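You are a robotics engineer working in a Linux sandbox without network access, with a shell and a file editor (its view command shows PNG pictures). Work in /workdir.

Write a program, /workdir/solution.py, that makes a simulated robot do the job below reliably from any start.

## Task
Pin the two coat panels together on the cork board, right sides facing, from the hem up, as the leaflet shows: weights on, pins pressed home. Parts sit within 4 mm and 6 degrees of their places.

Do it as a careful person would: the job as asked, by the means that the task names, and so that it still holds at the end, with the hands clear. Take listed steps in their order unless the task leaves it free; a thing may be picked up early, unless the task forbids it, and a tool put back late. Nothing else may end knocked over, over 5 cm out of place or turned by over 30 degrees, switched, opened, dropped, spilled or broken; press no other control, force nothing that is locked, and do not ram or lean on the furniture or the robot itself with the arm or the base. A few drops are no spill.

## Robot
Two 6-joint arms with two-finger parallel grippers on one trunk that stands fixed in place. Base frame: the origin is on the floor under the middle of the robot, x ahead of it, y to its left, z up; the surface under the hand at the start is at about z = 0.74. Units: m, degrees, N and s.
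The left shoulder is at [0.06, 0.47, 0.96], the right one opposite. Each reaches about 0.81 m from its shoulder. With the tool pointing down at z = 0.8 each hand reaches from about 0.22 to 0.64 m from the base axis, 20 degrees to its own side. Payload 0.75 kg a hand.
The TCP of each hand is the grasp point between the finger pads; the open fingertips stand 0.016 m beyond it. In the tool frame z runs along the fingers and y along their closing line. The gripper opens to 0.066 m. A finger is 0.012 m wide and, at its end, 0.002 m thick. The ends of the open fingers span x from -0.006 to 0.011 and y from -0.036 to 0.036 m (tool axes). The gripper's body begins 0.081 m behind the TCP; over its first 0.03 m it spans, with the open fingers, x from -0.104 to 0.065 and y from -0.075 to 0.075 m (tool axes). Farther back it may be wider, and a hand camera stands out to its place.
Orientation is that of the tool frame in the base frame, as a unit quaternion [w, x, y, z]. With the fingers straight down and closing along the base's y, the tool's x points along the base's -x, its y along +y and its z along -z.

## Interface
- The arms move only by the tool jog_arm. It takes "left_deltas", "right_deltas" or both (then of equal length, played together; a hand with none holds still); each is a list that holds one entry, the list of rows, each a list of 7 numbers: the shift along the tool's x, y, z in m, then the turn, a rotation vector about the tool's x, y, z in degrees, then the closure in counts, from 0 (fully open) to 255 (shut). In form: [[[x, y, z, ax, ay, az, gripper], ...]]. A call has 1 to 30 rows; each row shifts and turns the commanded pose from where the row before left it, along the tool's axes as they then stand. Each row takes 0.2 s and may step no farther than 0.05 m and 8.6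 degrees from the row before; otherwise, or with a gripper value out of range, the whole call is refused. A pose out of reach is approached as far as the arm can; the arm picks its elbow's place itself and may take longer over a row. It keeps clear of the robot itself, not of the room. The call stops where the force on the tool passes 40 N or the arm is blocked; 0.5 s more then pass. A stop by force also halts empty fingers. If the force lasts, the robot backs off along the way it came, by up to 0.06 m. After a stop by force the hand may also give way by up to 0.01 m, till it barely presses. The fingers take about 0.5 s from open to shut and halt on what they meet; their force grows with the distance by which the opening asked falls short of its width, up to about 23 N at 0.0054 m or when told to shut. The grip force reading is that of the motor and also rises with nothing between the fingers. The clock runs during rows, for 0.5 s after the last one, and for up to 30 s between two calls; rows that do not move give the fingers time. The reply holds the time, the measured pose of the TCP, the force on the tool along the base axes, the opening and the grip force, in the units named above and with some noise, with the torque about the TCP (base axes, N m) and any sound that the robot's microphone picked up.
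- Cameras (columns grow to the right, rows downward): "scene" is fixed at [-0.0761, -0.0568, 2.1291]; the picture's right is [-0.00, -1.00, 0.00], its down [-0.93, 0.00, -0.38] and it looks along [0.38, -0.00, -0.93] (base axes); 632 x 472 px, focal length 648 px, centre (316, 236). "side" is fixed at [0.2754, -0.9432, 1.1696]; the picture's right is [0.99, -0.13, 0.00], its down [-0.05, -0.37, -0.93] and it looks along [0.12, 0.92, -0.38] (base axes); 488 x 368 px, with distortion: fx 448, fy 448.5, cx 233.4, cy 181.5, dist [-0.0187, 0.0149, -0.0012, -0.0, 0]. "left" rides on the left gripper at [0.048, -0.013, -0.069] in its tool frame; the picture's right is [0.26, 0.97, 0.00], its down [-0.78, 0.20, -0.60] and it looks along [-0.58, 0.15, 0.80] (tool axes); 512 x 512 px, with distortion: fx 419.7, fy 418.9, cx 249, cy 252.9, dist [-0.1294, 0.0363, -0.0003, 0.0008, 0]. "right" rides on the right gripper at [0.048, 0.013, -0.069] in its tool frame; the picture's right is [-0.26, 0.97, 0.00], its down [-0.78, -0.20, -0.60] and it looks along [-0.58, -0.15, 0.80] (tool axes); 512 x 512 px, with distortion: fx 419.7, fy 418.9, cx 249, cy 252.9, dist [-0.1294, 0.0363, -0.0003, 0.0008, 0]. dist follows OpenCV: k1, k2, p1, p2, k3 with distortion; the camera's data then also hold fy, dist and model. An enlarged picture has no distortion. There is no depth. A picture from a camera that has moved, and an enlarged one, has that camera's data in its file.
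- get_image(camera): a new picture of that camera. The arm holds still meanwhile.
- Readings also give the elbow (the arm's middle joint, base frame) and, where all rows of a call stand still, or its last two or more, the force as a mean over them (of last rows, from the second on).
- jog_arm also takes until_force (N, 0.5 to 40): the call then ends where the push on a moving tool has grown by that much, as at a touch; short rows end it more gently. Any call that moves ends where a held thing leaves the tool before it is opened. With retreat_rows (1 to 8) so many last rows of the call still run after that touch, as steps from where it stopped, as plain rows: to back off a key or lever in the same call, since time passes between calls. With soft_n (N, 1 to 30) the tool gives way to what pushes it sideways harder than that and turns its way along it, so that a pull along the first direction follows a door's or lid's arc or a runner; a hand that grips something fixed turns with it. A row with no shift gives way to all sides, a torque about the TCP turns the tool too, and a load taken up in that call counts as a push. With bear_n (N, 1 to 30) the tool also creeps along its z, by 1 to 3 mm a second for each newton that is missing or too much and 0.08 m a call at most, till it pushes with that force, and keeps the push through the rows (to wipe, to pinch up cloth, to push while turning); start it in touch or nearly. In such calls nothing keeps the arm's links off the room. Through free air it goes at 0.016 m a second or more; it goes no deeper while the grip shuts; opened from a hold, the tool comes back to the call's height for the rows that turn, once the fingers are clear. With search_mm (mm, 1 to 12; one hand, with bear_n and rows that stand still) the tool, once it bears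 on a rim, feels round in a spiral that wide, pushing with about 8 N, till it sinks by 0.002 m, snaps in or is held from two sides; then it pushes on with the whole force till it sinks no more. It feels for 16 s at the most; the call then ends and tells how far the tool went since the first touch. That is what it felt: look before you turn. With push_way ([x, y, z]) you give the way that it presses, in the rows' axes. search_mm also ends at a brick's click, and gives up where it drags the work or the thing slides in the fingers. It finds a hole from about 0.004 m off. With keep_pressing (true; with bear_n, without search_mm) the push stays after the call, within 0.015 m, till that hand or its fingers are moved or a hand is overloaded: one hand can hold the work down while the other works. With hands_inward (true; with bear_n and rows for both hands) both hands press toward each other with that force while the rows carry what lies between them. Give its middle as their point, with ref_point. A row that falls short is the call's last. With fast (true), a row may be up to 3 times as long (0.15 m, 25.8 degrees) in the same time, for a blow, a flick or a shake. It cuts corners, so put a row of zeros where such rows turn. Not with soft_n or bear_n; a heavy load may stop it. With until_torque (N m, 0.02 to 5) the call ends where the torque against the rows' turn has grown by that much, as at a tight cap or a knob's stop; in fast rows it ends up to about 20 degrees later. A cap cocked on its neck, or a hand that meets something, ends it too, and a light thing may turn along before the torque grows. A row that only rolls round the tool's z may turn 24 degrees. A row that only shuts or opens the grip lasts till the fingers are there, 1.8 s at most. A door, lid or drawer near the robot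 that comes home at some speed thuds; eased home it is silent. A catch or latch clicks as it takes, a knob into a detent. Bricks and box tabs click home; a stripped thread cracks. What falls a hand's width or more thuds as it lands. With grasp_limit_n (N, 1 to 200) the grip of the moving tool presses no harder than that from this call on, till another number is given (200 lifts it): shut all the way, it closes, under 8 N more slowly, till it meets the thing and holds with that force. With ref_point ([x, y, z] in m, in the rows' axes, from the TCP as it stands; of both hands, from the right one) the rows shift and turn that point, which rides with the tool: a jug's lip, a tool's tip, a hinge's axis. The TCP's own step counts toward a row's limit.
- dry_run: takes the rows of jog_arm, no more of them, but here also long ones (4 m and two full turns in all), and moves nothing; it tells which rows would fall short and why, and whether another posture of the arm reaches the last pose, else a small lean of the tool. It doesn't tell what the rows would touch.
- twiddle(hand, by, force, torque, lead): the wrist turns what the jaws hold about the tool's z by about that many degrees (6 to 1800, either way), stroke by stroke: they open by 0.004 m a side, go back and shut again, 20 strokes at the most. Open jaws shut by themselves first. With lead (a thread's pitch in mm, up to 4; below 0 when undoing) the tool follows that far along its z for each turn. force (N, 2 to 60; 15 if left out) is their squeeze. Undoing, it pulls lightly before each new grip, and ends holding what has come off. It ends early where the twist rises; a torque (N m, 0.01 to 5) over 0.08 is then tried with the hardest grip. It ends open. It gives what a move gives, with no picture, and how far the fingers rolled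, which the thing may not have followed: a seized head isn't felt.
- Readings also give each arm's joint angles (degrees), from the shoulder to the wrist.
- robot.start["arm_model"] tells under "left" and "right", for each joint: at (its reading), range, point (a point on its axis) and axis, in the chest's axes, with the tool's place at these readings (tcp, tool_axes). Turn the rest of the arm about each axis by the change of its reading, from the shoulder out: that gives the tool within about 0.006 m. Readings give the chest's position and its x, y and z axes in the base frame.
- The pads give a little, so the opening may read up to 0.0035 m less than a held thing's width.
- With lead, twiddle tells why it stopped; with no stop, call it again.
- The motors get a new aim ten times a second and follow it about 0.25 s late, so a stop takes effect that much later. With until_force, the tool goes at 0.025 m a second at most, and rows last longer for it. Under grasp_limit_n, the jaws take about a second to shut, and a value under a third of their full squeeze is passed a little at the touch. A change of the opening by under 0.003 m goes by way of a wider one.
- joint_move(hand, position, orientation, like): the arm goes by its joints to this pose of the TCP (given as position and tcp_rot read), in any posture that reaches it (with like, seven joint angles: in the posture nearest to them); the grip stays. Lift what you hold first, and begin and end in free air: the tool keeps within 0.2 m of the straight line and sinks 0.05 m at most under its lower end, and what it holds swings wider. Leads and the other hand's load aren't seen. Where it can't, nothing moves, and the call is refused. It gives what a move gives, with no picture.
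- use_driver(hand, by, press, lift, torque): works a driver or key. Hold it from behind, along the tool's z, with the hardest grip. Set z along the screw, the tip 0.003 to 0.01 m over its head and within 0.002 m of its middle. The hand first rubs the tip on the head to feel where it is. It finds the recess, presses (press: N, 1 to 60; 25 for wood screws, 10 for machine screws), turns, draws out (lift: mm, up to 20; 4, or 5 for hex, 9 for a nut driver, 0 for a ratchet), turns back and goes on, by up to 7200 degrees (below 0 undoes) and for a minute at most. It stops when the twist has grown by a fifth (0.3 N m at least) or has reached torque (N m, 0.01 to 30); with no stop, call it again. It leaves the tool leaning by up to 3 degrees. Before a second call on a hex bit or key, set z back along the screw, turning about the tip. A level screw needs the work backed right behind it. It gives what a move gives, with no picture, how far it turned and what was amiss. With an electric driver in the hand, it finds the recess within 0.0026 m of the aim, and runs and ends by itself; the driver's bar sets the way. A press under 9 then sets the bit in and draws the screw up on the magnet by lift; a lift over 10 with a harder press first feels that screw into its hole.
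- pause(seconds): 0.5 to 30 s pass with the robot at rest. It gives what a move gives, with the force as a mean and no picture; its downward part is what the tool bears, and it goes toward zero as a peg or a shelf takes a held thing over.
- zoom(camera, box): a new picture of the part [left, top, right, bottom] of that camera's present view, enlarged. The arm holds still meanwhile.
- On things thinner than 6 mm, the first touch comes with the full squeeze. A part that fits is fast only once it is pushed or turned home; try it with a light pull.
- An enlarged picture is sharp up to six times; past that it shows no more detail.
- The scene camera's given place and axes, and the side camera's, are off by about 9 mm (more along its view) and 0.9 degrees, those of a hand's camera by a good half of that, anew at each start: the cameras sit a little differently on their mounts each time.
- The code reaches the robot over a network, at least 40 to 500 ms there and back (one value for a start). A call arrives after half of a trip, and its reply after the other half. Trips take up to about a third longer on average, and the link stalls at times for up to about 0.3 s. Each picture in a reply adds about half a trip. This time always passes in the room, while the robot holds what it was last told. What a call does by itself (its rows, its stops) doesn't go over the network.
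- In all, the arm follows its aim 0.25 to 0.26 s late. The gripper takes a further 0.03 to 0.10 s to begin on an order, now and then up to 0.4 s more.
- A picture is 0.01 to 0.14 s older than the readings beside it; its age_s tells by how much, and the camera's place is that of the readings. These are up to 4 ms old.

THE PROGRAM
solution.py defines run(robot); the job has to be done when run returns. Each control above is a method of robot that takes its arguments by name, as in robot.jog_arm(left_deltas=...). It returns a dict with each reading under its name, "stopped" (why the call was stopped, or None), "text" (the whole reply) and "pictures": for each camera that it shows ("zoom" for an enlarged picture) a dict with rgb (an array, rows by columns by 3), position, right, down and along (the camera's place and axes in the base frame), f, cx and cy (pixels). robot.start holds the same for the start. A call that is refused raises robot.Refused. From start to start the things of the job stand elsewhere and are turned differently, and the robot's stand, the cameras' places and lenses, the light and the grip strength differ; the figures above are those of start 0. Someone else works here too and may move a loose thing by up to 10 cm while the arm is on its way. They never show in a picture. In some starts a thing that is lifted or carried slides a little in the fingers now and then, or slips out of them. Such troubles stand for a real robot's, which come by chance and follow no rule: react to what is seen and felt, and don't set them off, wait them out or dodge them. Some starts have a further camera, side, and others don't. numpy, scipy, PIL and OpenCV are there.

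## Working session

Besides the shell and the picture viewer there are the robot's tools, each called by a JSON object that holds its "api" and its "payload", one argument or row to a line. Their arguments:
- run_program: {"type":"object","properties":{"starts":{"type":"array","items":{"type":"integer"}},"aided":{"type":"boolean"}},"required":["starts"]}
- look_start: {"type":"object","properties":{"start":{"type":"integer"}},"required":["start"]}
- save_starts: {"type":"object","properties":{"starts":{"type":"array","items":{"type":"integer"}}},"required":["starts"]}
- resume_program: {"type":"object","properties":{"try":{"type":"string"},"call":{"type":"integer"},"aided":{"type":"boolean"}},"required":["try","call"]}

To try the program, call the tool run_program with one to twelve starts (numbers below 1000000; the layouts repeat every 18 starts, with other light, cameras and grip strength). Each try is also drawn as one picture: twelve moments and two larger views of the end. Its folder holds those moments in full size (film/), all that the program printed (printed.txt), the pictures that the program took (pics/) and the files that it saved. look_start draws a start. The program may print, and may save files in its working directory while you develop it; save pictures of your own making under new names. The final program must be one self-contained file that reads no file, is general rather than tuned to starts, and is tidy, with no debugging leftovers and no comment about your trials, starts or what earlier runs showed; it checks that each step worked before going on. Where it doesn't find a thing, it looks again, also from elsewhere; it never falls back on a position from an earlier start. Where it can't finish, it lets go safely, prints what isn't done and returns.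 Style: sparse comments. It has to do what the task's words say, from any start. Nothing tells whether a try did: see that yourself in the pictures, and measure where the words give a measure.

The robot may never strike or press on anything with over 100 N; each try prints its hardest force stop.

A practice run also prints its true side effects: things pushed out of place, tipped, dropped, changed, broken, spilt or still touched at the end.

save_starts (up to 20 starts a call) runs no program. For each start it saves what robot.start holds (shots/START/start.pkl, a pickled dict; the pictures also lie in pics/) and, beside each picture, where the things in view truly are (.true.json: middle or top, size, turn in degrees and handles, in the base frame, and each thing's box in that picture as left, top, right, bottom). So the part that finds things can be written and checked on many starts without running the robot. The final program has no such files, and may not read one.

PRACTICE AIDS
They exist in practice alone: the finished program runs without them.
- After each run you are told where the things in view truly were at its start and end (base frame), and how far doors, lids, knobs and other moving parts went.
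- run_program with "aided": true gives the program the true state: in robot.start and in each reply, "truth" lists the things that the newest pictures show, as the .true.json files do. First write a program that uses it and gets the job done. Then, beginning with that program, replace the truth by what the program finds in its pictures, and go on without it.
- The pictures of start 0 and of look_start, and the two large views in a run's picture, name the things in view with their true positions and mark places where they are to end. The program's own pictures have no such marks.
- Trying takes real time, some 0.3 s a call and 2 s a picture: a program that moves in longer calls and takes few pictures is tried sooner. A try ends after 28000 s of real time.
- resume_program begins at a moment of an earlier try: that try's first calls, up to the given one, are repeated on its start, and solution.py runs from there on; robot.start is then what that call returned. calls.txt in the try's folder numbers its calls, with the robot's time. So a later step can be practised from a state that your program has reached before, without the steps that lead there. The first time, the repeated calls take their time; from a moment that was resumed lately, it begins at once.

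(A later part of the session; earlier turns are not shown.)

```bash
cd /workdir; D=$(ls -d runs/* | tail -1); cat $D/log.txt
```

```text
[16 13/5] board 0.97 [ 0.5 -0.9 16. ] [-0. -0. -0.]
[16 14/6] wide panel 0.813 [  0.1 215.1  16. ] [ 0.  -0.  -0.2]
[16 14/6] narrow panel 0.444 [   9.2 -218.5   16. ] [180.    0.2  -0. ]
[18 19/7] fix left [-44.  45.  58.  -0.  77.  -0.] 111 17 128 doubt 43.8 surprise [ 2.5 -7.3 -4.2] [ 0.8 -1.6 -6.1]
[20 22/8] fix left [ -36.   35.   88.   -5.   19. -137.] 68 20 87 doubt 18.8 surprise [-4.   3.1  1.2] [ 0.1  0.4 -0.2]
[22 25/9] fix left [-16.  55.  41. -35. 101.  77.] 91 0 91 doubt 4.5 surprise [ 0.6 -1.8  0.9] [ 0.2 -0.  -0.6]
[24 28/9] fix left [-19.  14. 112. -49.  49.  63.] 72 17 89 doubt 1.3 surprise [ 0.8 -1.5 -0.3] [-0.2 -0.2  0. ]
[26 31/10] fix left [ -26.   64.   31.  -37.   97. -111.] 57 23 79 doubt 0.5 surprise [-0.3 -0.1  0.3] [-0.1  0.2 -0.1]
[28 34/11] fix left [ 21.  52.  50. -34.  96.  81.] 0 53 53 doubt 0.7 surprise [-0.1 -0.6  0.4] [ 0. -0.  0.]
[30 37/11] fix left [ 27.  28.  93. -31.  84.  99.] 0 61 61 doubt 0.4 surprise [-0.3 -0.   0.3] [0.  0.  0.1]
[32 40/12] fix left [ -50.   46.   60.   32.   95. -161.] 0 31 31 doubt 0.4 surprise [ 0.8 -0.1  0. ] [-0.1 -0.1 -0.1]
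[34 44/13] fix left [ 15.  56.  39. -28.  97. 112.] 0 69 69 doubt 0.3 surprise [ 0.3 -0.4  0.4] [-0.  -0.1 -0.1]
[34 44/13] [ -8.96   8.72  -0.9   -5.02  -0.98   0.51  28.94  -4.5    3.   -92.18  -6.28 -19.49  -1.97  -0.33   5.42  -5.45   1.3   -0.34] [[-0.07  0.09 -0.19 -0.02  0.08  0.01]
 [ 0.02  0.26 -0.3  -0.01 -0.   -0.01]]
[37 48/14] fix right [46. 37. 72. -1. 41.  2.] 96 8 103 doubt 44.3 surprise [13.6 -1.7  2.9] [-1.3 -1.1  1.7]
[39 51/15] fix right [  44.   48.   61.   -2.   32. -141.] 126 12 138 doubt 18.1 surprise [5.7 5.3 5. ] [-0.5 -0.4 -0.3]
[41 53/15] fix right [  41.   54.   41.   22.   72. -151.] 61 6 67 doubt 4.2 surprise [-2.1  2.6  2.4] [-0.5 -0.7 -1.2]
[43 56/15] fix right [ 32.  28.  90.  45.  52. -52.] 77 8 83 doubt 1.0 surprise [-0.6 -0.1 -0.4] [-0.3  0.2  0. ]
[45 58/16] fix right [ 30.  60.  27.  26.  78. -62.] 117 0 117 doubt 0.8 surprise [-0.5  0.1 -0.3] [ 0.1  0.1 -0. ]
[47 61/17] fix right [ -8.  33.  84.  32.  86. -95.] 0 14 14 doubt 0.8 surprise [2.7 1.4 2.5] [ 0.4 -0.4 -0.2]
[49 65/17] fix right [ 54.  49.  55. -32.  97. 159.] 0 10 8 doubt 0.6 surprise [-1.1 -2.2 -2.5] [-0.3 -0.1 -0.4]
[51 68/18] fix right [ -7.  63.  27.  36. 105. -74.] 0 21 18 doubt 0.6 surprise [1.3 0.  0.7] [ 0.2 -0.1 -0. ]
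[53 72/18] fix right [ 47.  60.  33. -15. 108.  54.] 0 7 5 doubt 0.5 surprise [ 9.8 -6.5 -2.1] [-1.2 -1.7 -1.1]
[55 75/19] fix right [ 52.  36.  75. -27.  84. 123.] 0 21 14 doubt 0.5 surprise [ 1.3 -1.4 -2.6] [ 0.  -0.1 -0.3]
[57 80/19] fix right [  -2.    6.  124.   41.   47. -100.] 0 15 12 doubt 0.4 surprise [-1.  -2.5 -0.1] [-0.7  0.  -0.1]
[57 80/20] [-11.28   4.31   1.06   4.82  -1.41  -0.02  -1.15   9.42  -2.95   0.41 -23.3   31.98  -4.14   1.82   4.69   6.51  -2.13   0.48] [[-0.02 -0.07 -0.26 -0.16 -0.16  0.11]
 [ 0.04  0.31  0.16  0.05  0.11  0.04]]
[58 82/20]    right q [ 47.9  33.5  91.  -38.5  73.2 -58.1] tip [-100.7 -300.8   89.3] ('miss', [-0.7, -0.8, -0.7], [0.2, 0.1, -0.2]) F [-3.9, -4.9, 1.0] open 0.066 0.2
[59 83/20]    right q [ 48.2  37.1  91.3 -39.6  70.7 -55.5] tip [-101.7 -299.9   60.2] ('miss', [-1.7, 0.1, 0.2], [-0.4, 0.1, -0.1]) F [-2.5, -3.3, -1.0] open 0.066 0.1
[60 85/20]    right q [ 48.2  36.9  91.6 -39.9  70.2 -55.4] tip [-100.7 -299.5   60.3] ('miss', [-0.7, 0.5, 0.3], [-0.1, -0.2, 0.3]) F [3.2, 4.2, -2.1] open 0.066 0.1
[61 86/20]    right q [ 47.9  36.9  91.4 -39.7  70.4 -55.7] tip [ -99.4 -301.4   60.7] ('miss', [0.6, -1.4, 0.7], [-0.1, 0.0, 0.0]) F [-0.8, 0.5, 0.9] open 0.066 0.0
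[62 87/20]    right q [ 47.9  36.9  91.4 -39.8  70.2 -55.4] tip [ -98.9 -301.1   60.7] ('miss', [1.1, -1.1, 0.7], [-0.0, -0.3, -0.1]) F [-1.8, -3.3, 0.0] open 0.066 0.0
[63 88/20] down
[63 88/20]    right q [ 47.9  38.1  91.3 -39.9  69.5 -55. ] tip [ -99.1 -300.6   51.7] ('miss', [0.9, -0.6, -0.3], [-0.0, 0.0, -0.0]) F [-0.6, -1.5, -1.3] open 0.066 0.0
[63 88/20] [ 0.03 -0.   -0.26  0.07 -0.1  -0.09  0.    0.38 -0.   -0.03 -0.01  0.01]
[64 90/20]    right q [15.2 35.9 75.8 -0.5 69.1 -2.7] tip [   1.  -399.9   90.4] ('miss', [1.0, 0.1, 0.4], [-0.1, -0.3, 0.3]) F [-0.5, -1.0, -2.4] open 0.066 0.1
[65 91/20]    right q [15.1 38.4 77.6 -0.3 65.2 -2.5] tip [  -0.7 -400.3   60.6] ('miss', [-0.7, -0.3, 0.6], [-0.0, 0.1, -0.0]) F [-0.9, 0.1, -1.1] open 0.066 0.0
[66 92/20]    right q [15.1 38.5 77.2 -0.3 65.3 -2.5] tip [   0.9 -399.5   61.3] ('miss', [0.9, 0.5, 1.3], [0.0, -0.1, -0.0]) F [-4.8, -2.6, -1.7] open 0.066 0.0
[67 93/20]    right q [15.2 38.5 77.4 -0.4 64.8 -2.5] tip [   1.4 -399.6   59.8] ('miss', [1.4, 0.4, -0.2], [-0.0, -0.3, 0.1]) F [2.9, 0.9, -0.7] open 0.066 0.0
[68 94/20]    right q [15.  38.5 77.7 -0.2 65.  -2.8] tip [  -0.8 -400.5   59.2] ('miss', [-0.8, -0.5, -0.8], [0.1, 0.1, 0.2]) F [-2.5, -0.5, -1.5] open 0.066 0.0
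[69 96/20] down
[69 96/20]    right q [15.1 39.3 77.7 -0.2 64.2 -2.7] tip [  -0.4 -399.9   51.4] ('miss', [-0.4, 0.1, -0.6], [0.0, 0.2, 0.2]) F [4.4, 0.9, -0.6] open 0.066 0.0
[69 96/20] [ 0.03 -0.02 -0.32  0.05 -0.06  0.11 -0.01  0.38  0.22 -0.07 -0.16  0.01]
[70 97/20]    right q [52.7 33.2 99.8 -9.7 -3.9  6.8] tip [-120.1  -48.8   89.4] ('miss', [-0.1, 1.2, -0.6], [0.1, -0.1, -0.1]) F [3.6, 6.1, -4.2] open 0.066 0.1
[71 99/20]    right q [ 52.4  36.9 100.   -8.6  -7.8   5.4] tip [-120.1  -49.8   60.6] ('miss', [-0.1, 0.2, 0.6], [0.1, -0.1, 0.2]) F [-1.3, -3.4, 1.3] open 0.066 0.0
[72 100/20]    right q [ 52.4  37.3  99.7 -10.   -7.7   6.7] tip [-120.1  -49.2   58.2] ('miss', [-0.1, 0.8, -1.8], [-0.1, 0.1, 0.4]) F [-0.4, 0.7, -0.9] open 0.066 0.0
[73 101/20]    right q [52.4 37.  99.8 -7.9 -7.8  5. ] tip [-119.1  -49.8   60.6] ('miss', [0.9, 0.2, 0.6], [0.3, 0.0, -0.1]) F [2.6, 3.0, -1.0] open 0.066 0.0
[74 101/20]    right q [ 52.6  37.  100.   -6.6  -7.9   3.7] tip [-120.9  -49.6   59.9] ('miss', [-0.9, 0.4, -0.1], [0.1, -0.1, -0.0]) F [0.8, 2.8, -1.0] open 0.066 0.0
[75 103/20] down
[75 103/20]    right q [ 52.4  38.  100.   -9.   -9.1   5.7] tip [-121.1  -49.5   52.2] ('miss', [-1.1, 0.5, 0.2], [0.2, -0.0, 0.4]) F [-0.3, 0.0, -2.1] open 0.066 0.0
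[75 103/20] [ 0.   -0.15 -0.28  0.05  0.07  0.11  0.05  0.29  0.23 -0.07  0.19  0.01]
[76 104/20]    right q [44.6 50.3 65.4  4.7 13.4 -7.4] tip [ 18.3 -29.9  90.3] ('miss', [-1.7, 0.1, 0.3], [0.1, -0.1, 0.2]) F [-6.7, -6.5, 1.2] open 0.066 0.1
[77 105/20]    right q [44.5 53.9 64.6  5.1 10.8 -7.8] tip [ 20.7 -30.2  60.1] ('miss', [0.7, -0.2, 0.1], [-0.0, -0.0, -0.0]) F [-0.8, -1.1, -0.4] open 0.066 0.0
[78 106/20]    right q [44.6 53.7 65.2  5.  10.3 -7.6] tip [ 19.1 -30.5  59.6] ('miss', [-0.9, -0.5, -0.4], [0.1, -0.0, -0.1]) F [2.5, 2.6, -2.4] open 0.066 0.1
[79 107/20]    right q [44.4 53.7 65.2  6.7 10.4 -9.4] tip [ 20.  -31.3  59.7] ('miss', [-0.0, -1.3, -0.3], [0.1, -0.0, 0.1]) F [5.4, 5.6, -1.5] open 0.066 0.1
[80 108/20]    right q [44.5 53.7 64.7  4.8 11.1 -7.5] tip [ 20.6 -31.3  60.6] ('miss', [0.6, -1.3, 0.6], [-0.2, 0.2, -0.1]) F [-0.6, -0.7, 0.1] open 0.066 0.0
[81 110/20] down
[81 110/20]    right q [44.6 54.9 64.5  5.6  9.9 -8.1] tip [ 19.7 -29.2  51.6] ('miss', [-0.3, 0.8, -0.4], [0.1, 0.0, -0.0]) F [1.4, 2.3, 0.0] open 0.066 0.0
[81 110/20] [-0.    0.03 -0.56  0.05  0.17  0.11  0.14  0.38 -0.07 -0.07  0.38  0.01]
```

```bash
cd /workdir && ls && cat build.sh && wc -l src/* exp/* && cat src/a_geom.py src/b_kit.py
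```

```text
__pycache__
build.sh
exp
mont.py
pics
runs
shots
solution.py
src
start0
tmp
#!/bin/bash
# usage: build.sh [experiment.py]  -> debug build with the experiment's run() last
cd /workdir; cat src/[a-z]_*.py src/dbg.py $1 > solution.py; python3 -m py_compile solution.py
  208 src/a_geom.py
   43 src/b_kit.py
  292 src/c_arm.py
  308 src/d_vision.py
   23 src/dbg.py
   84 src/f_job.py
   21 exp/ba.py
   58 exp/base0.py
   12 exp/e1.py
   40 exp/fit.py
   31 exp/fit2.py
   26 exp/geo.py
   22 exp/grid.py
   44 exp/ortho.py
   75 exp/reg.py
   21 exp/tips.py
 1308 total
"""Pins two coat panels together on the cork board, following the leaflet."""
import cv2
import numpy as np
from scipy import ndimage
from scipy.optimize import least_squares
from scipy.spatial.transform import Rotation

X, Y, Z = np.eye(3)
DOWN = np.diag([-1.0, 1.0, -1.0])


# ---------------------------------------------------------------- geometry

def mm(*values):
    return np.array(values, float) / 1000


def norm(v):
    return np.linalg.norm(v, axis=-1)


def unit(v):
    return v / np.maximum(norm(v), 1e-12)[..., None]


def wrap(degrees):
    return (degrees + 180) % 360 - 180


def heading(v):
    return np.degrees(np.arctan2(v[1], v[0]))


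def angle(a, b):
    return np.degrees(np.arccos(np.clip(unit(a) @ unit(b), -1, 1)))


def spin(vector):
    return cv2.Rodrigues(np.array(vector, float))[0]


def turn_of(matrix):
    return Rotation.from_matrix(matrix[:3, :3]).as_rotvec()


def rot(axis, degrees):
    return spin(np.radians(degrees) * axis)


def swing(a, b):
    """The shortest rotation that takes direction a to direction b."""
    return rot(unit(np.cross(a, b)), angle(a, b))


def frame(position=(0, 0, 0), rotation=np.eye(3)):
    pose = np.eye(4)
    pose[:3, :3], pose[:3, 3] = rotation, position
    return pose


def inv(pose):
    return frame(-pose[:3, :3].T @ pose[:3, 3], pose[:3, :3].T)


def apply(pose, points):
    return np.asarray(points, float) @ pose[:3, :3].T + pose[:3, 3]


def shifted(pose, by):
    return frame(pose[:3, 3] + by, pose[:3, :3])


def twisted(pose, twist):
    return frame(pose[:3, 3] + twist[:3], spin(twist[3:]) @ pose[:3, :3])


def twist_between(a, b):
    return np.r_[b[:3, 3] - a[:3, 3], turn_of(b[:3, :3] @ a[:3, :3].T)]


def placing(point, at, rotation):
    """The pose with this rotation that puts its own point at a given place."""
    return frame(at - rotation @ point, rotation)


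def lean(yaw, tilt=0):
    """Tool axes with the fingers tilted from the vertical toward the heading yaw."""
    return rot(Z, yaw) @ rot(Y, -tilt) @ DOWN


def lift(points, z=0.0):
    points = np.asarray(points, float)
    return np.concatenate([points[..., :2], np.broadcast_to(z, points.shape[:-1])[..., None]], -1)


def rectangle(x0, x1, y0, y1):
    return np.array([[x0, y0], [x1, y0], [x1, y1], [x0, y1]], float)


def walk(polygon, step):
    """Points along an anticlockwise polygon, with their outward normals."""
    edges = np.roll(polygon, -1, 0) - polygon
    ends = np.cumsum(norm(edges))
    s = np.arange(step / 2, ends[-1], step)
    i = np.searchsorted(ends, s)
    along = unit(edges)[i]
    points = polygon[i] + edges[i] - along * (ends[i] - s)[:, None]
    return lift(points), lift(np.c_[along[:, 1], -along[:, 0]])


def outside(polygon, points):
    """Signed distance of points from a polygon, positive outside."""
    contour = (polygon * 1000).astype(np.float32)
    return np.array([-cv2.pointPolygonTest(contour, (float(p[0] * 1000), float(p[1] * 1000)), True)
                     for p in np.atleast_2d(points)]) / 1000


# ---------------------------------------------------------------- pictures

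class View:
    """A picture with its lens; pose is the best estimate of where the camera was."""

    def __init__(self, picture):
        self.rgb = np.asarray(picture["rgb"], np.float32)
        self.soft = blur(self.rgb, 0.8)
        self.size = np.array(self.rgb.shape[1::-1])
        self.f = np.array([picture["f"], picture.get("fy", picture["f"])], float)
        self.c = np.array([picture["cx"], picture["cy"]], float) - 0.5
        self.dist = np.array(picture.get("dist", np.zeros(5)), float)
        u, _, vt = np.linalg.svd(np.c_[picture["right"], picture["down"], picture["along"]])
        self.given = frame(picture["position"], u @ vt)
        self.pose = self.given
        self.q = self.tool = None
        self.hidden = []

    def bend(self, xy):
        k1, k2, p1, p2, k3 = self.dist
        x, y = xy[..., 0], xy[..., 1]
        r2 = np.minimum(x * x + y * y, 1.5)
        k = 1 + r2 * (k1 + r2 * (k2 + r2 * k3))
        return np.stack([x * k + 2 * p1 * x * y + p2 * (r2 + 2 * x * x),
                         y * k + p1 * (r2 + 2 * y * y) + 2 * p2 * x * y], -1)

    def project(self, points, pose=None):
        local = apply(inv(self.pose if pose is None else pose), points)
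        xy = np.clip(local[..., :2] / np.maximum(local[..., 2:], 1e-6), -4, 4)
        return (self.bend(xy) if self.dist.any() else xy) * self.f + self.c

    def rays(self, pixels):
        seen = xy = (np.asarray(pixels, float) - self.c) / self.f
        for _ in range(8 if self.dist.any() else 0):
            xy = xy + seen - self.bend(xy)
        return unit(lift(xy, 1.0)) @ self.pose[:3, :3].T

    def ground(self, pixels, z):
        rays, eye = self.rays(pixels), self.pose[:3, 3]
        return eye + rays * ((z - eye[2]) / rays[..., 2:])

    def shows(self, pixels, margin=2):
        return ((pixels >= margin) & (pixels <= self.size - 1 - margin)).all(-1)

    def clear(self, pixels):
        """Whether pixels lie in the picture and are not covered by the robot."""
        mask = np.ones(self.rgb.shape[:2], np.float32)
        for piece in self.hidden:
            hull = cv2.convexHull(self.project(piece).round().astype(np.int32))
            cv2.fillConvexPoly(mask, hull, 0)
        return self.shows(pixels) & (sample(cv2.erode(mask, np.ones((7, 7))), pixels) > 0.5)

    def pixel_size(self, points):
        return norm(points - self.pose[:3, 3]) / self.f[0]


def zoom_box(view, pixels, least):
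    low, high = pixels.min(0), pixels.max(0)
    size = view.size * np.clip(((high - low) / view.size).max(), least / view.size[0], 0.98)
    corner = np.clip((low + high - size) / 2, 0, view.size - size)
    return [*corner, *(corner + size)]


def sample(image, pixels):
    flat = np.asarray(pixels, np.float32).reshape(-1, pixels.shape[-2], 2)
    values = cv2.remap(image, flat, None, cv2.INTER_LINEAR, borderMode=cv2.BORDER_REPLICATE)
    return values.reshape(pixels.shape[:-1] + image.shape[2:])


def blur(image, sigma):
    return cv2.GaussianBlur(image, (0, 0), sigma)


def peaks(profiles):
    """Sub-sample place and height of the maximum of each row."""
    i = profiles[:, 1:-1].argmax(1) + 1
    a, b, c = (profiles[np.arange(len(i)), i + k] for k in (-1, 0, 1))
    return i + np.clip((a - c) / (2 * np.minimum(a - 2 * b + c, -1e-9)), -1, 1), b


def fit(residuals, x, sigma, centre=0.0, rounds=6, scale=2.0):
    """Robust Gauss-Newton with a Gaussian prior. Returns the fit, its residuals and covariance."""
    x, sigma = np.array(x, float), np.asarray(sigma, float)
    for k in range(rounds):
        r = residuals(x)
        jacobian = np.array([(residuals(x + step * 1e-4) - r) / 1e-4 for step in np.diag(sigma)]).T
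        width = max(scale, 3 * np.median(abs(r))) if len(r) and k < rounds - 2 else scale
        weighted = jacobian.T / (1 + (r / width) ** 2)
        covariance = np.linalg.inv(weighted @ jacobian + np.eye(len(x)))
        x = x - sigma * (covariance @ (weighted @ r + (x - centre) / sigma))
    return x, residuals(x), covariance * np.outer(sigma, sigma)


# ---------------------------------------------------------------- the kit
# The working frame lies on the mat's middle, x from hem to neck. The board's frame lies on its
# cork; a panel's frame is the board's once the panel is in place, at half its thickness.

MAT_ABOVE_FLOOR, TABLE, CORK, THICK = 0.749, -0.009, 0.016, 0.002
MAT = rectangle(-0.18, 0.18, -0.44, 0.44)
GRID = 0.02
BLOCK, BLOCK_TOP = rectangle(-0.13, 0.11, -0.3755, -0.2955), 0.015
RESTS, REST_TOP = [rectangle(x - 0.006, x + 0.006, *y) for x in (-0.075, 0.075)
                   for y in ((-0.225, -0.155), (0.178, 0.245))], 0.014
BOARD = rectangle(-0.165, 0.165, -0.095, 0.095)
RAIL, RAIL_TOP = rectangle(-0.1465, -0.1405, -0.07, 0.07), 0.008
STOPS, STOP_RADIUS = mm((-112, -63.3), (68, -43)), 0.003
HOLES = np.c_[np.linspace(-0.1258, 0.1122, 9),
              mm(-50.7, -46.2, -41.6, -36.7, -31.5, -27.8, -27.7, -30.1, -26.2), np.zeros(9)]
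DOTS = HOLES * X - 0.0826 * Y
RINGS = mm((-114.8, 25.2, 0), (-51.8, 16.2, 0))
PIN_COLOURS = ["red", "white", "white", "white", "red", "white", "white", "white", "red"]

SEAM_EDGE = [(-140, -64.2), (-120, -60.8), (-66, -52.4), (-8, -42.5), (8, -40.2), (21, -38.8),
             (34, -38), (45, -38.1), (66, -39.3), (83, -41.2), (93, -41.3), (101, -40.4),
             (109, -38.4), (116, -35.6), (123, -32), (128.3, -28.5), (133.3, -24.5), (146, -11.8)]
WIDE = mm(*SEAM_EDGE, (146, 2), (128, 6), (120, 14), (118, 30), (79, 25.6), (46, 20.6), (33, 20.8),
          (16.6, 22.8), (-8.4, 28.2), (-51.6, 40), (-89, 50.8), (-140, 66.2))
NARROW = mm(*SEAM_EDGE, (146, 8.1), (125, 4.3), (103.4, -2.1), (91, -3.9), (81, -4.5), (61, -4.3),
            (48, -3.3), (23, -3.1), (-7, -3.9), (-46.6, -5.9), (-140, -11.7))


def circle(centre, radius, count=12):
    a = np.arange(count) * 2 * np.pi / count
    return np.asarray(centre)[:2] + radius * np.c_[np.cos(a), np.sin(a)]


def rims(centres, radius, count):
    """Points on circles, with normals toward their middles."""
    points = np.concatenate([lift(circle(c, radius, count)) for c in centres])
    return points, np.tile(-lift(circle((0, 0), 1, count)), (len(centres), 1))


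class Failure(Exception):
    """A step that could not be done."""
```

```bash
cd /workdir && cat src/c_arm.py
```

```text
# ---------------------------------------------------------------- arms

UPPER_ARM, FOREARM, HAND, CRANK = 0.30595, 0.2999, 0.1997, 11.25
LOW = np.array([-170, -95, 20, -170, -100, -172.0])
HIGH = np.array([170, 69, 160, 170, 123, 172.0])
FULL_OPENING = 0.0661
TIP = mm(3.5, 0, 16.3)
TIP_CORNERS = mm((-1.5, 0, 16.3), (8.5, 0, 16.3))
BENCH_EDGE, BENCH_TOP = 0.135, -0.12


def chain(q):
    """Tool pose, joint places and joint axes, seen from the shoulder."""
    waist = rot(Z, q[0])
    elbow = waist @ rot(Y, q[1] + CRANK)[:, 2] * UPPER_ARM
    forearm = waist @ rot(Y, q[1] + q[2]) @ rot(Z, q[3])
    wrist = elbow + forearm[:, 2] * FOREARM
    tool = forearm @ rot(Y, q[4]) @ rot(Z, q[5])
    places = np.array([np.zeros(3), np.zeros(3), elbow, wrist, wrist, wrist])
    axes = np.array([Z, waist[:, 1], waist[:, 1], forearm[:, 2], forearm[:, 1], tool[:, 2]])
    return frame(wrist + tool[:, 2] * HAND, tool), places, axes


def jacobian(q, point=np.zeros(3)):
    pose, places, axes = chain(q)
    return pose, np.r_[np.cross(axes, apply(pose, point) - places).T, axes.T]


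def joints_near(q, pose, rounds=5, damping=0.004):
    """Damped inverse kinematics, which keeps the wrist calm where its axes line up."""
    weights = np.array([1, 1, 1, 0.1, 0.1, 0.1])
    for _ in range(rounds):
        at, j = jacobian(q)
        j = j * weights[:, None]
        error = twist_between(at, pose) * weights
        q = q + np.degrees(np.linalg.solve(j.T @ j + damping ** 2 * np.eye(6), j.T @ error))
    return q


def postures(pose):
    """The elbow-up joint angles within range that give this pose."""
    wrist = pose[:3, 3] - pose[:3, 2] * HAND
    d = norm(wrist)
    if not 0.1 < d < UPPER_ARM + FOREARM:
        return []
    bend = np.degrees(np.arccos((d * d - UPPER_ARM ** 2 - FOREARM ** 2) / (2 * UPPER_ARM * FOREARM)))
    upper = angle(wrist, Z) - np.degrees(np.arccos((d * d + UPPER_ARM ** 2 - FOREARM ** 2) / (2 * d * UPPER_ARM)))
    m = (rot(Z, heading(wrist)) @ rot(Y, upper + bend)).T @ pose[:3, :3]
    q = np.array([heading(wrist), upper - CRANK, bend + CRANK,
                  heading(m[:, 2]), angle(m[:, 2], Z), heading((-m[2, 0], m[2, 1]))])
    flipped = wrap(q * (1, 1, 1, 1, -1, 1) + (0, 0, 0, 180, 0, 180))
    return [p for p in (q, flipped) if (p > LOW).all() and (p < HIGH).all()]


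def hand_points(opening):
    """Points on the outside of the fingers, and on the rest of the hand."""
    fingers = [(x, side * (opening / 2 + y), 0.0163 - back)
               for back in mm(0, 3, 6, 10, 14, 19, 24, 30, 38, 48, 60, 70) for side in (-1, 1)
               for x in (-0.0015 - 0.26 * back, 0.0035, 0.0085 + 0.26 * back)
               for y in (0.02 * back, min(0.0015 + 0.29 * back, 0.021))]
    camera = [(x, y, z) for x, z in mm((55, -64), (60, -71), (65, -78)) for y in mm(-24, -12, 0, 12, 24)]
    rail = [(x, y, z) for x in mm(-24, 24) for y in np.linspace(-0.075, 0.075, 11) for z in mm(-72, -100)]
    mount = [(x, y, z) for x, z in mm((-65, -110), (-85, -102), (-102, -95), (-107, -106), (-112, -117), (-100, -135))
             for y in mm(-23, -12, 0, 12, 23)]
    wrist = [(x, y, z) for x in mm(-30, 30) for y in mm(-35, 35) for z in mm(-130, -170, -220)]
    return np.array(fingers), np.array(camera + rail + mount + wrist)


class Rig:
    """The robot and its newest readings."""

    def __init__(self, robot):
        self.robot = robot
        self.reading = robot.start

    def call(self, control, **arguments):
        reply = getattr(self.robot, control)(**arguments)
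        if "clock" in reply:
            self.reading = reply
        return reply

    def picture(self, camera, box=None):
        if box is None:
            return View(self.call("get_image", camera=camera)["pictures"][camera])
        return View(self.call("zoom", camera=camera, box=[int(round(v)) for v in box])["pictures"]["zoom"])


class Arm:
    """One arm, with its own calibration and with its joints' sag and friction compensated."""

    # stand (shift, turn), joint zeros, camera mount (shift, turn)
    DOUBT = np.r_[0.025, 0.025, 0.004, [0.004] * 3, 0.03, 0.015, 0.015, [0.05] * 3, [0.007] * 3, [0.007] * 3]

    def __init__(self, rig, name):
        self.rig, self.name = rig, name
        self.side = 1 if name == "left" else -1
        self.signs = np.array([-self.side, 1, 1, -self.side, 1, -self.side])
        start = rig.robot.start
        self.shoulder = frame(np.add(start["chest position"], start["arm_model"][name]["point"][1]))
        self.stand = self.shoulder
        self.lens = View(start["pictures"][name])
        self.mount = inv(self.read_pose()) @ inv(self.shoulder) @ self.lens.given
        self.errors, self.spread, self.fixes = np.zeros(18), np.diag(self.DOUBT ** 2), []
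        self.learnt = np.zeros((2, 6))
        self.aim = self.read_pose()
        self.closure = 0
        self.cached = None, None

    def read(self, what):
        return self.rig.reading[f"{self.name}_{what}"]

    def read_pose(self):
        rotation = Rotation.from_quat(np.roll(self.read("tcp_rot"), -1)).as_matrix()
        return inv(self.shoulder) @ frame(self.read("position"), rotation)

    @property
    def q(self):
        if self.cached[0] is not self.rig.reading:
            rounded = np.delete(self.read("joint angles"), 2) * self.signs
            self.cached = self.rig.reading, joints_near(rounded, self.read_pose(), 1, 0.08)
        return self.cached[1]

    @property
    def opening(self):
        return self.read("opening")

    @property
    def pose(self):
        return self.pose_at(self.q)

    def pose_at(self, q, errors=None):
        errors = self.errors if errors is None else errors
        return twisted(self.stand, errors[:6]) @ chain(q + np.degrees(errors[6:12]))[0]

    def camera_at(self, q, errors=None):
        errors = self.errors if errors is None else errors
        return self.pose_at(q, errors) @ twisted(self.mount, errors[12:])

    def from_shoulder(self, pose):
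        return inv(twisted(self.stand, self.errors[:6])) @ pose

    def bearing(self, point):
        return heading(point - self.stand[:3, 3])

    def solve(self, pose, near=None):
        """Joint angles for a pose, or None if it is out of reach."""
        options = [q - np.degrees(self.errors[6:12]) for q in postures(self.from_shoulder(pose))]
        if near is None:
            return min(options, key=lambda q: abs(q[3]) + 0.3 * abs(q[5]), default=None)
        return min(options, key=lambda q: norm(q - near), default=None)

    def follow(self, q, pose):
        zeros = np.degrees(self.errors[6:12])
        return joints_near(q + zeros, self.from_shoulder(pose)) - zeros

    def line(self, q, goal, step):
        """Joint angles along the straight line from posture q to a pose."""
        start = self.pose_at(q)
        twist = twist_between(start, goal)
        count = int(max(norm(twist[:3]) / step, norm(twist[3:]) / min(0.1, 8 * step))) + 1
        path = []
        for k in range(1, count + 1):
            q = self.follow(q, twisted(start, twist * k / count))
            path.append(q)
        return path

    def photo(self, around=None, least=90):
        """A picture from the hand, enlarged on the given points if there are any."""
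        box = None
        if around is not None:
            box = zoom_box(self.lens, self.lens.project(around, self.camera_at(self.q)), least)
        view = self.rig.picture(self.name, box)
        view.q = joints_near(self.q, inv(self.shoulder) @ view.given @ inv(self.mount), 1, 0.08)
        view.tool, view.pose = self.pose_at(view.q), self.camera_at(view.q)
        view.hidden = self.silhouettes(view.q)[:2]
        return view

    def silhouettes(self, q=None):
        """Corners of convex pieces that cover the fingers, the hand and the arm."""
        q = self.q if q is None else q
        pose = self.pose_at(q)
        fingers, rest = hand_points(self.opening)
        pieces = [fingers[side * fingers[:, 1] >= 0] for side in (-1, 1)]
        pieces += [rest[:15], rest[15:59], rest[59:89], rest[89:]]
        joints = apply(twisted(self.stand, self.errors[:6]), chain(q + np.degrees(self.errors[6:12]))[1])
        ball = 0.055 * np.r_[np.eye(3), -np.eye(3)]
        return [apply(pose, p) for p in pieces] + [np.r_[joints[i] + ball, joints[i + 1] + ball] for i in (1, 2)]

    def calibrate(self, q, seen, covariance):
        """Takes in one sighting of the hand camera's true pose."""
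        floor = np.diag([0.00015] * 3 + [0.0005] * 3) ** 2
        self.fixes.append((q, seen, np.linalg.inv(np.linalg.cholesky(covariance + floor))))

        def residuals(errors):
            return np.concatenate([w @ twist_between(self.camera_at(at, errors), pose) for at, pose, w in self.fixes])

        self.errors, misfit, self.spread = fit(residuals, self.errors, self.DOUBT, rounds=4, scale=4)
        return misfit

    def doubt_at(self, q):
        """How far off the calibration may be in this posture, in m."""
        pose = self.camera_at(q)
        j = np.array([twist_between(pose, self.camera_at(q, self.errors + e * 1e-5)) for e in np.eye(18)]).T
        j = j * 1e5 * np.array([1, 1, 1, 0.1, 0.1, 0.1])[:, None]
        return np.sqrt(np.trace(j @ self.spread @ j.T))

    def lead(self, q, way):
        """What to add to the joints' aim so that they come to rest at q, moving this way."""
        pose, places, axes = chain(q)
        lever = (np.cross(pose[:3, 3] - 0.15 * pose[:3, 2] - places, -Z) * axes).sum(1)
        sag = lever * (0, 0, 0, 11, 11, 0)
        rising = np.array([0.18, 0.9 - 2.3 * lever[1], 0.28, 0.2, 0.23, 0.28]) + self.learnt[0]
        falling = np.array([-0.18, -0.45 - 4.85 * lever[1], -0.7, -0.2, -0.27, -0.28]) + self.learnt[1]
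        return (rising + falling) / 2 + way * (rising - falling) / 2 - sag

    def learn(self, goal, way, moved, gain):
        miss = np.clip(goal - self.q, -0.8, 0.8)
        if abs(goal[4]) < 15:
            miss[[3, 5]] = 0
        for row, sign in enumerate((1, -1)):
            self.learnt[row] += gain * miss * ((way * sign > 0.9) & moved)
        self.learnt = np.clip(self.learnt, -1.2, 1.2)

    def jump(self, q):
        """A move by the joints, through free air."""
        before = self.q
        way = np.tanh(q - before)
        aim = np.clip(q + self.lead(q, way), LOW - 2, HIGH + 0.7)
        pose = self.shoulder @ chain(aim)[0]
        reply = self.rig.call("joint_move", hand=self.name, position=pose[:3, 3].tolist(),
                              orientation=np.roll(Rotation.from_matrix(pose[:3, :3]).as_quat(), 1).tolist(),
                              like=np.insert(aim * self.signs, 2, 0).tolist())
        self.aim = chain(aim)[0]
        if reply["stopped"]:
            self.aim = self.read_pose()
            raise Failure(f"the {self.name} arm was stopped: {reply['stopped']}")
        self.learn(q, way, abs(q - before) > 4, 0.4)

    def send(self, aims, closures=None):
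        """Plays aims for the joints as rows; tells whether they all ran."""
        rows = []
        for k, aim in enumerate(aims):
            self.closure = self.closure if closures is None else closures[k]
            start = self.aim
            goal = start if aim is None else chain(np.clip(aim, LOW - 2, HIGH + 0.7))[0]
            twist = twist_between(start, goal)
            count = int(max(norm(twist[:3]) / 0.048, norm(twist[3:]) / 0.145)) + 1
            for part in range(1, count + 1):
                pose = twisted(start, twist * part / count)
                step = inv(self.aim) @ pose
                rows.append([*step[:3, 3].tolist(), *np.degrees(turn_of(step)).tolist(), int(self.closure)])
                self.aim = pose
        for first in range(0, len(rows), 30):
            if self.rig.call("jog_arm", **{f"{self.name}_deltas": [rows[first:first + 30]]})["stopped"]:
                self.aim = self.read_pose()
                return False
        return True

    def glide(self, *goals, step=0.012, free=True):
        """Straight moves through poses, ending with the joints' friction unloaded."""
        aims, q, way = [], self.q, np.zeros(6)
        for goal in goals:
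            path = self.line(q, goal, step)
            for ahead in path:
                turned = np.clip((ahead - q) * len(path) / 0.04, -1, 1) ** 3
                if len(path) > 1 and abs(turned - way)[:3].max() > 0.7:
                    aims.append(q + self.lead(q, 0.9 * turned))
                q, way = ahead, turned
                aims.append(q + self.lead(q, way))
        done = self.send(aims + [aims[-1], q + self.lead(q, 0)])
        if done and free:
            self.learn(q, way, True, 0.6)
        return done

    def settle(self, goal, within=0.0005, point=TIP, tries=6, step=0.012):
        """Glides to a pose and corrects till a point of the tool is close enough."""
        for _ in range(tries):
            pose = self.pose
            miss = norm(apply(pose, point) - apply(goal, point))
            if miss < within and norm(twist_between(pose, goal)[3:]) < max(0.008, 10 * within):
                return True
            self.glide(goal, step=step)
        return norm(apply(self.pose, point) - apply(goal, point)) < 3 * within

    def grip(self, opening, rows=1):
        closure = np.clip(round(255 * (1 - opening / FULL_OPENING)), 0, 255)
        if closure != self.closure:
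            now = 255 * (1 - self.opening / FULL_OPENING)
            self.send([None] * rows, np.clip(np.linspace(now, closure, rows + 1)[1:].round(), 0, 255))
        return self.opening
```

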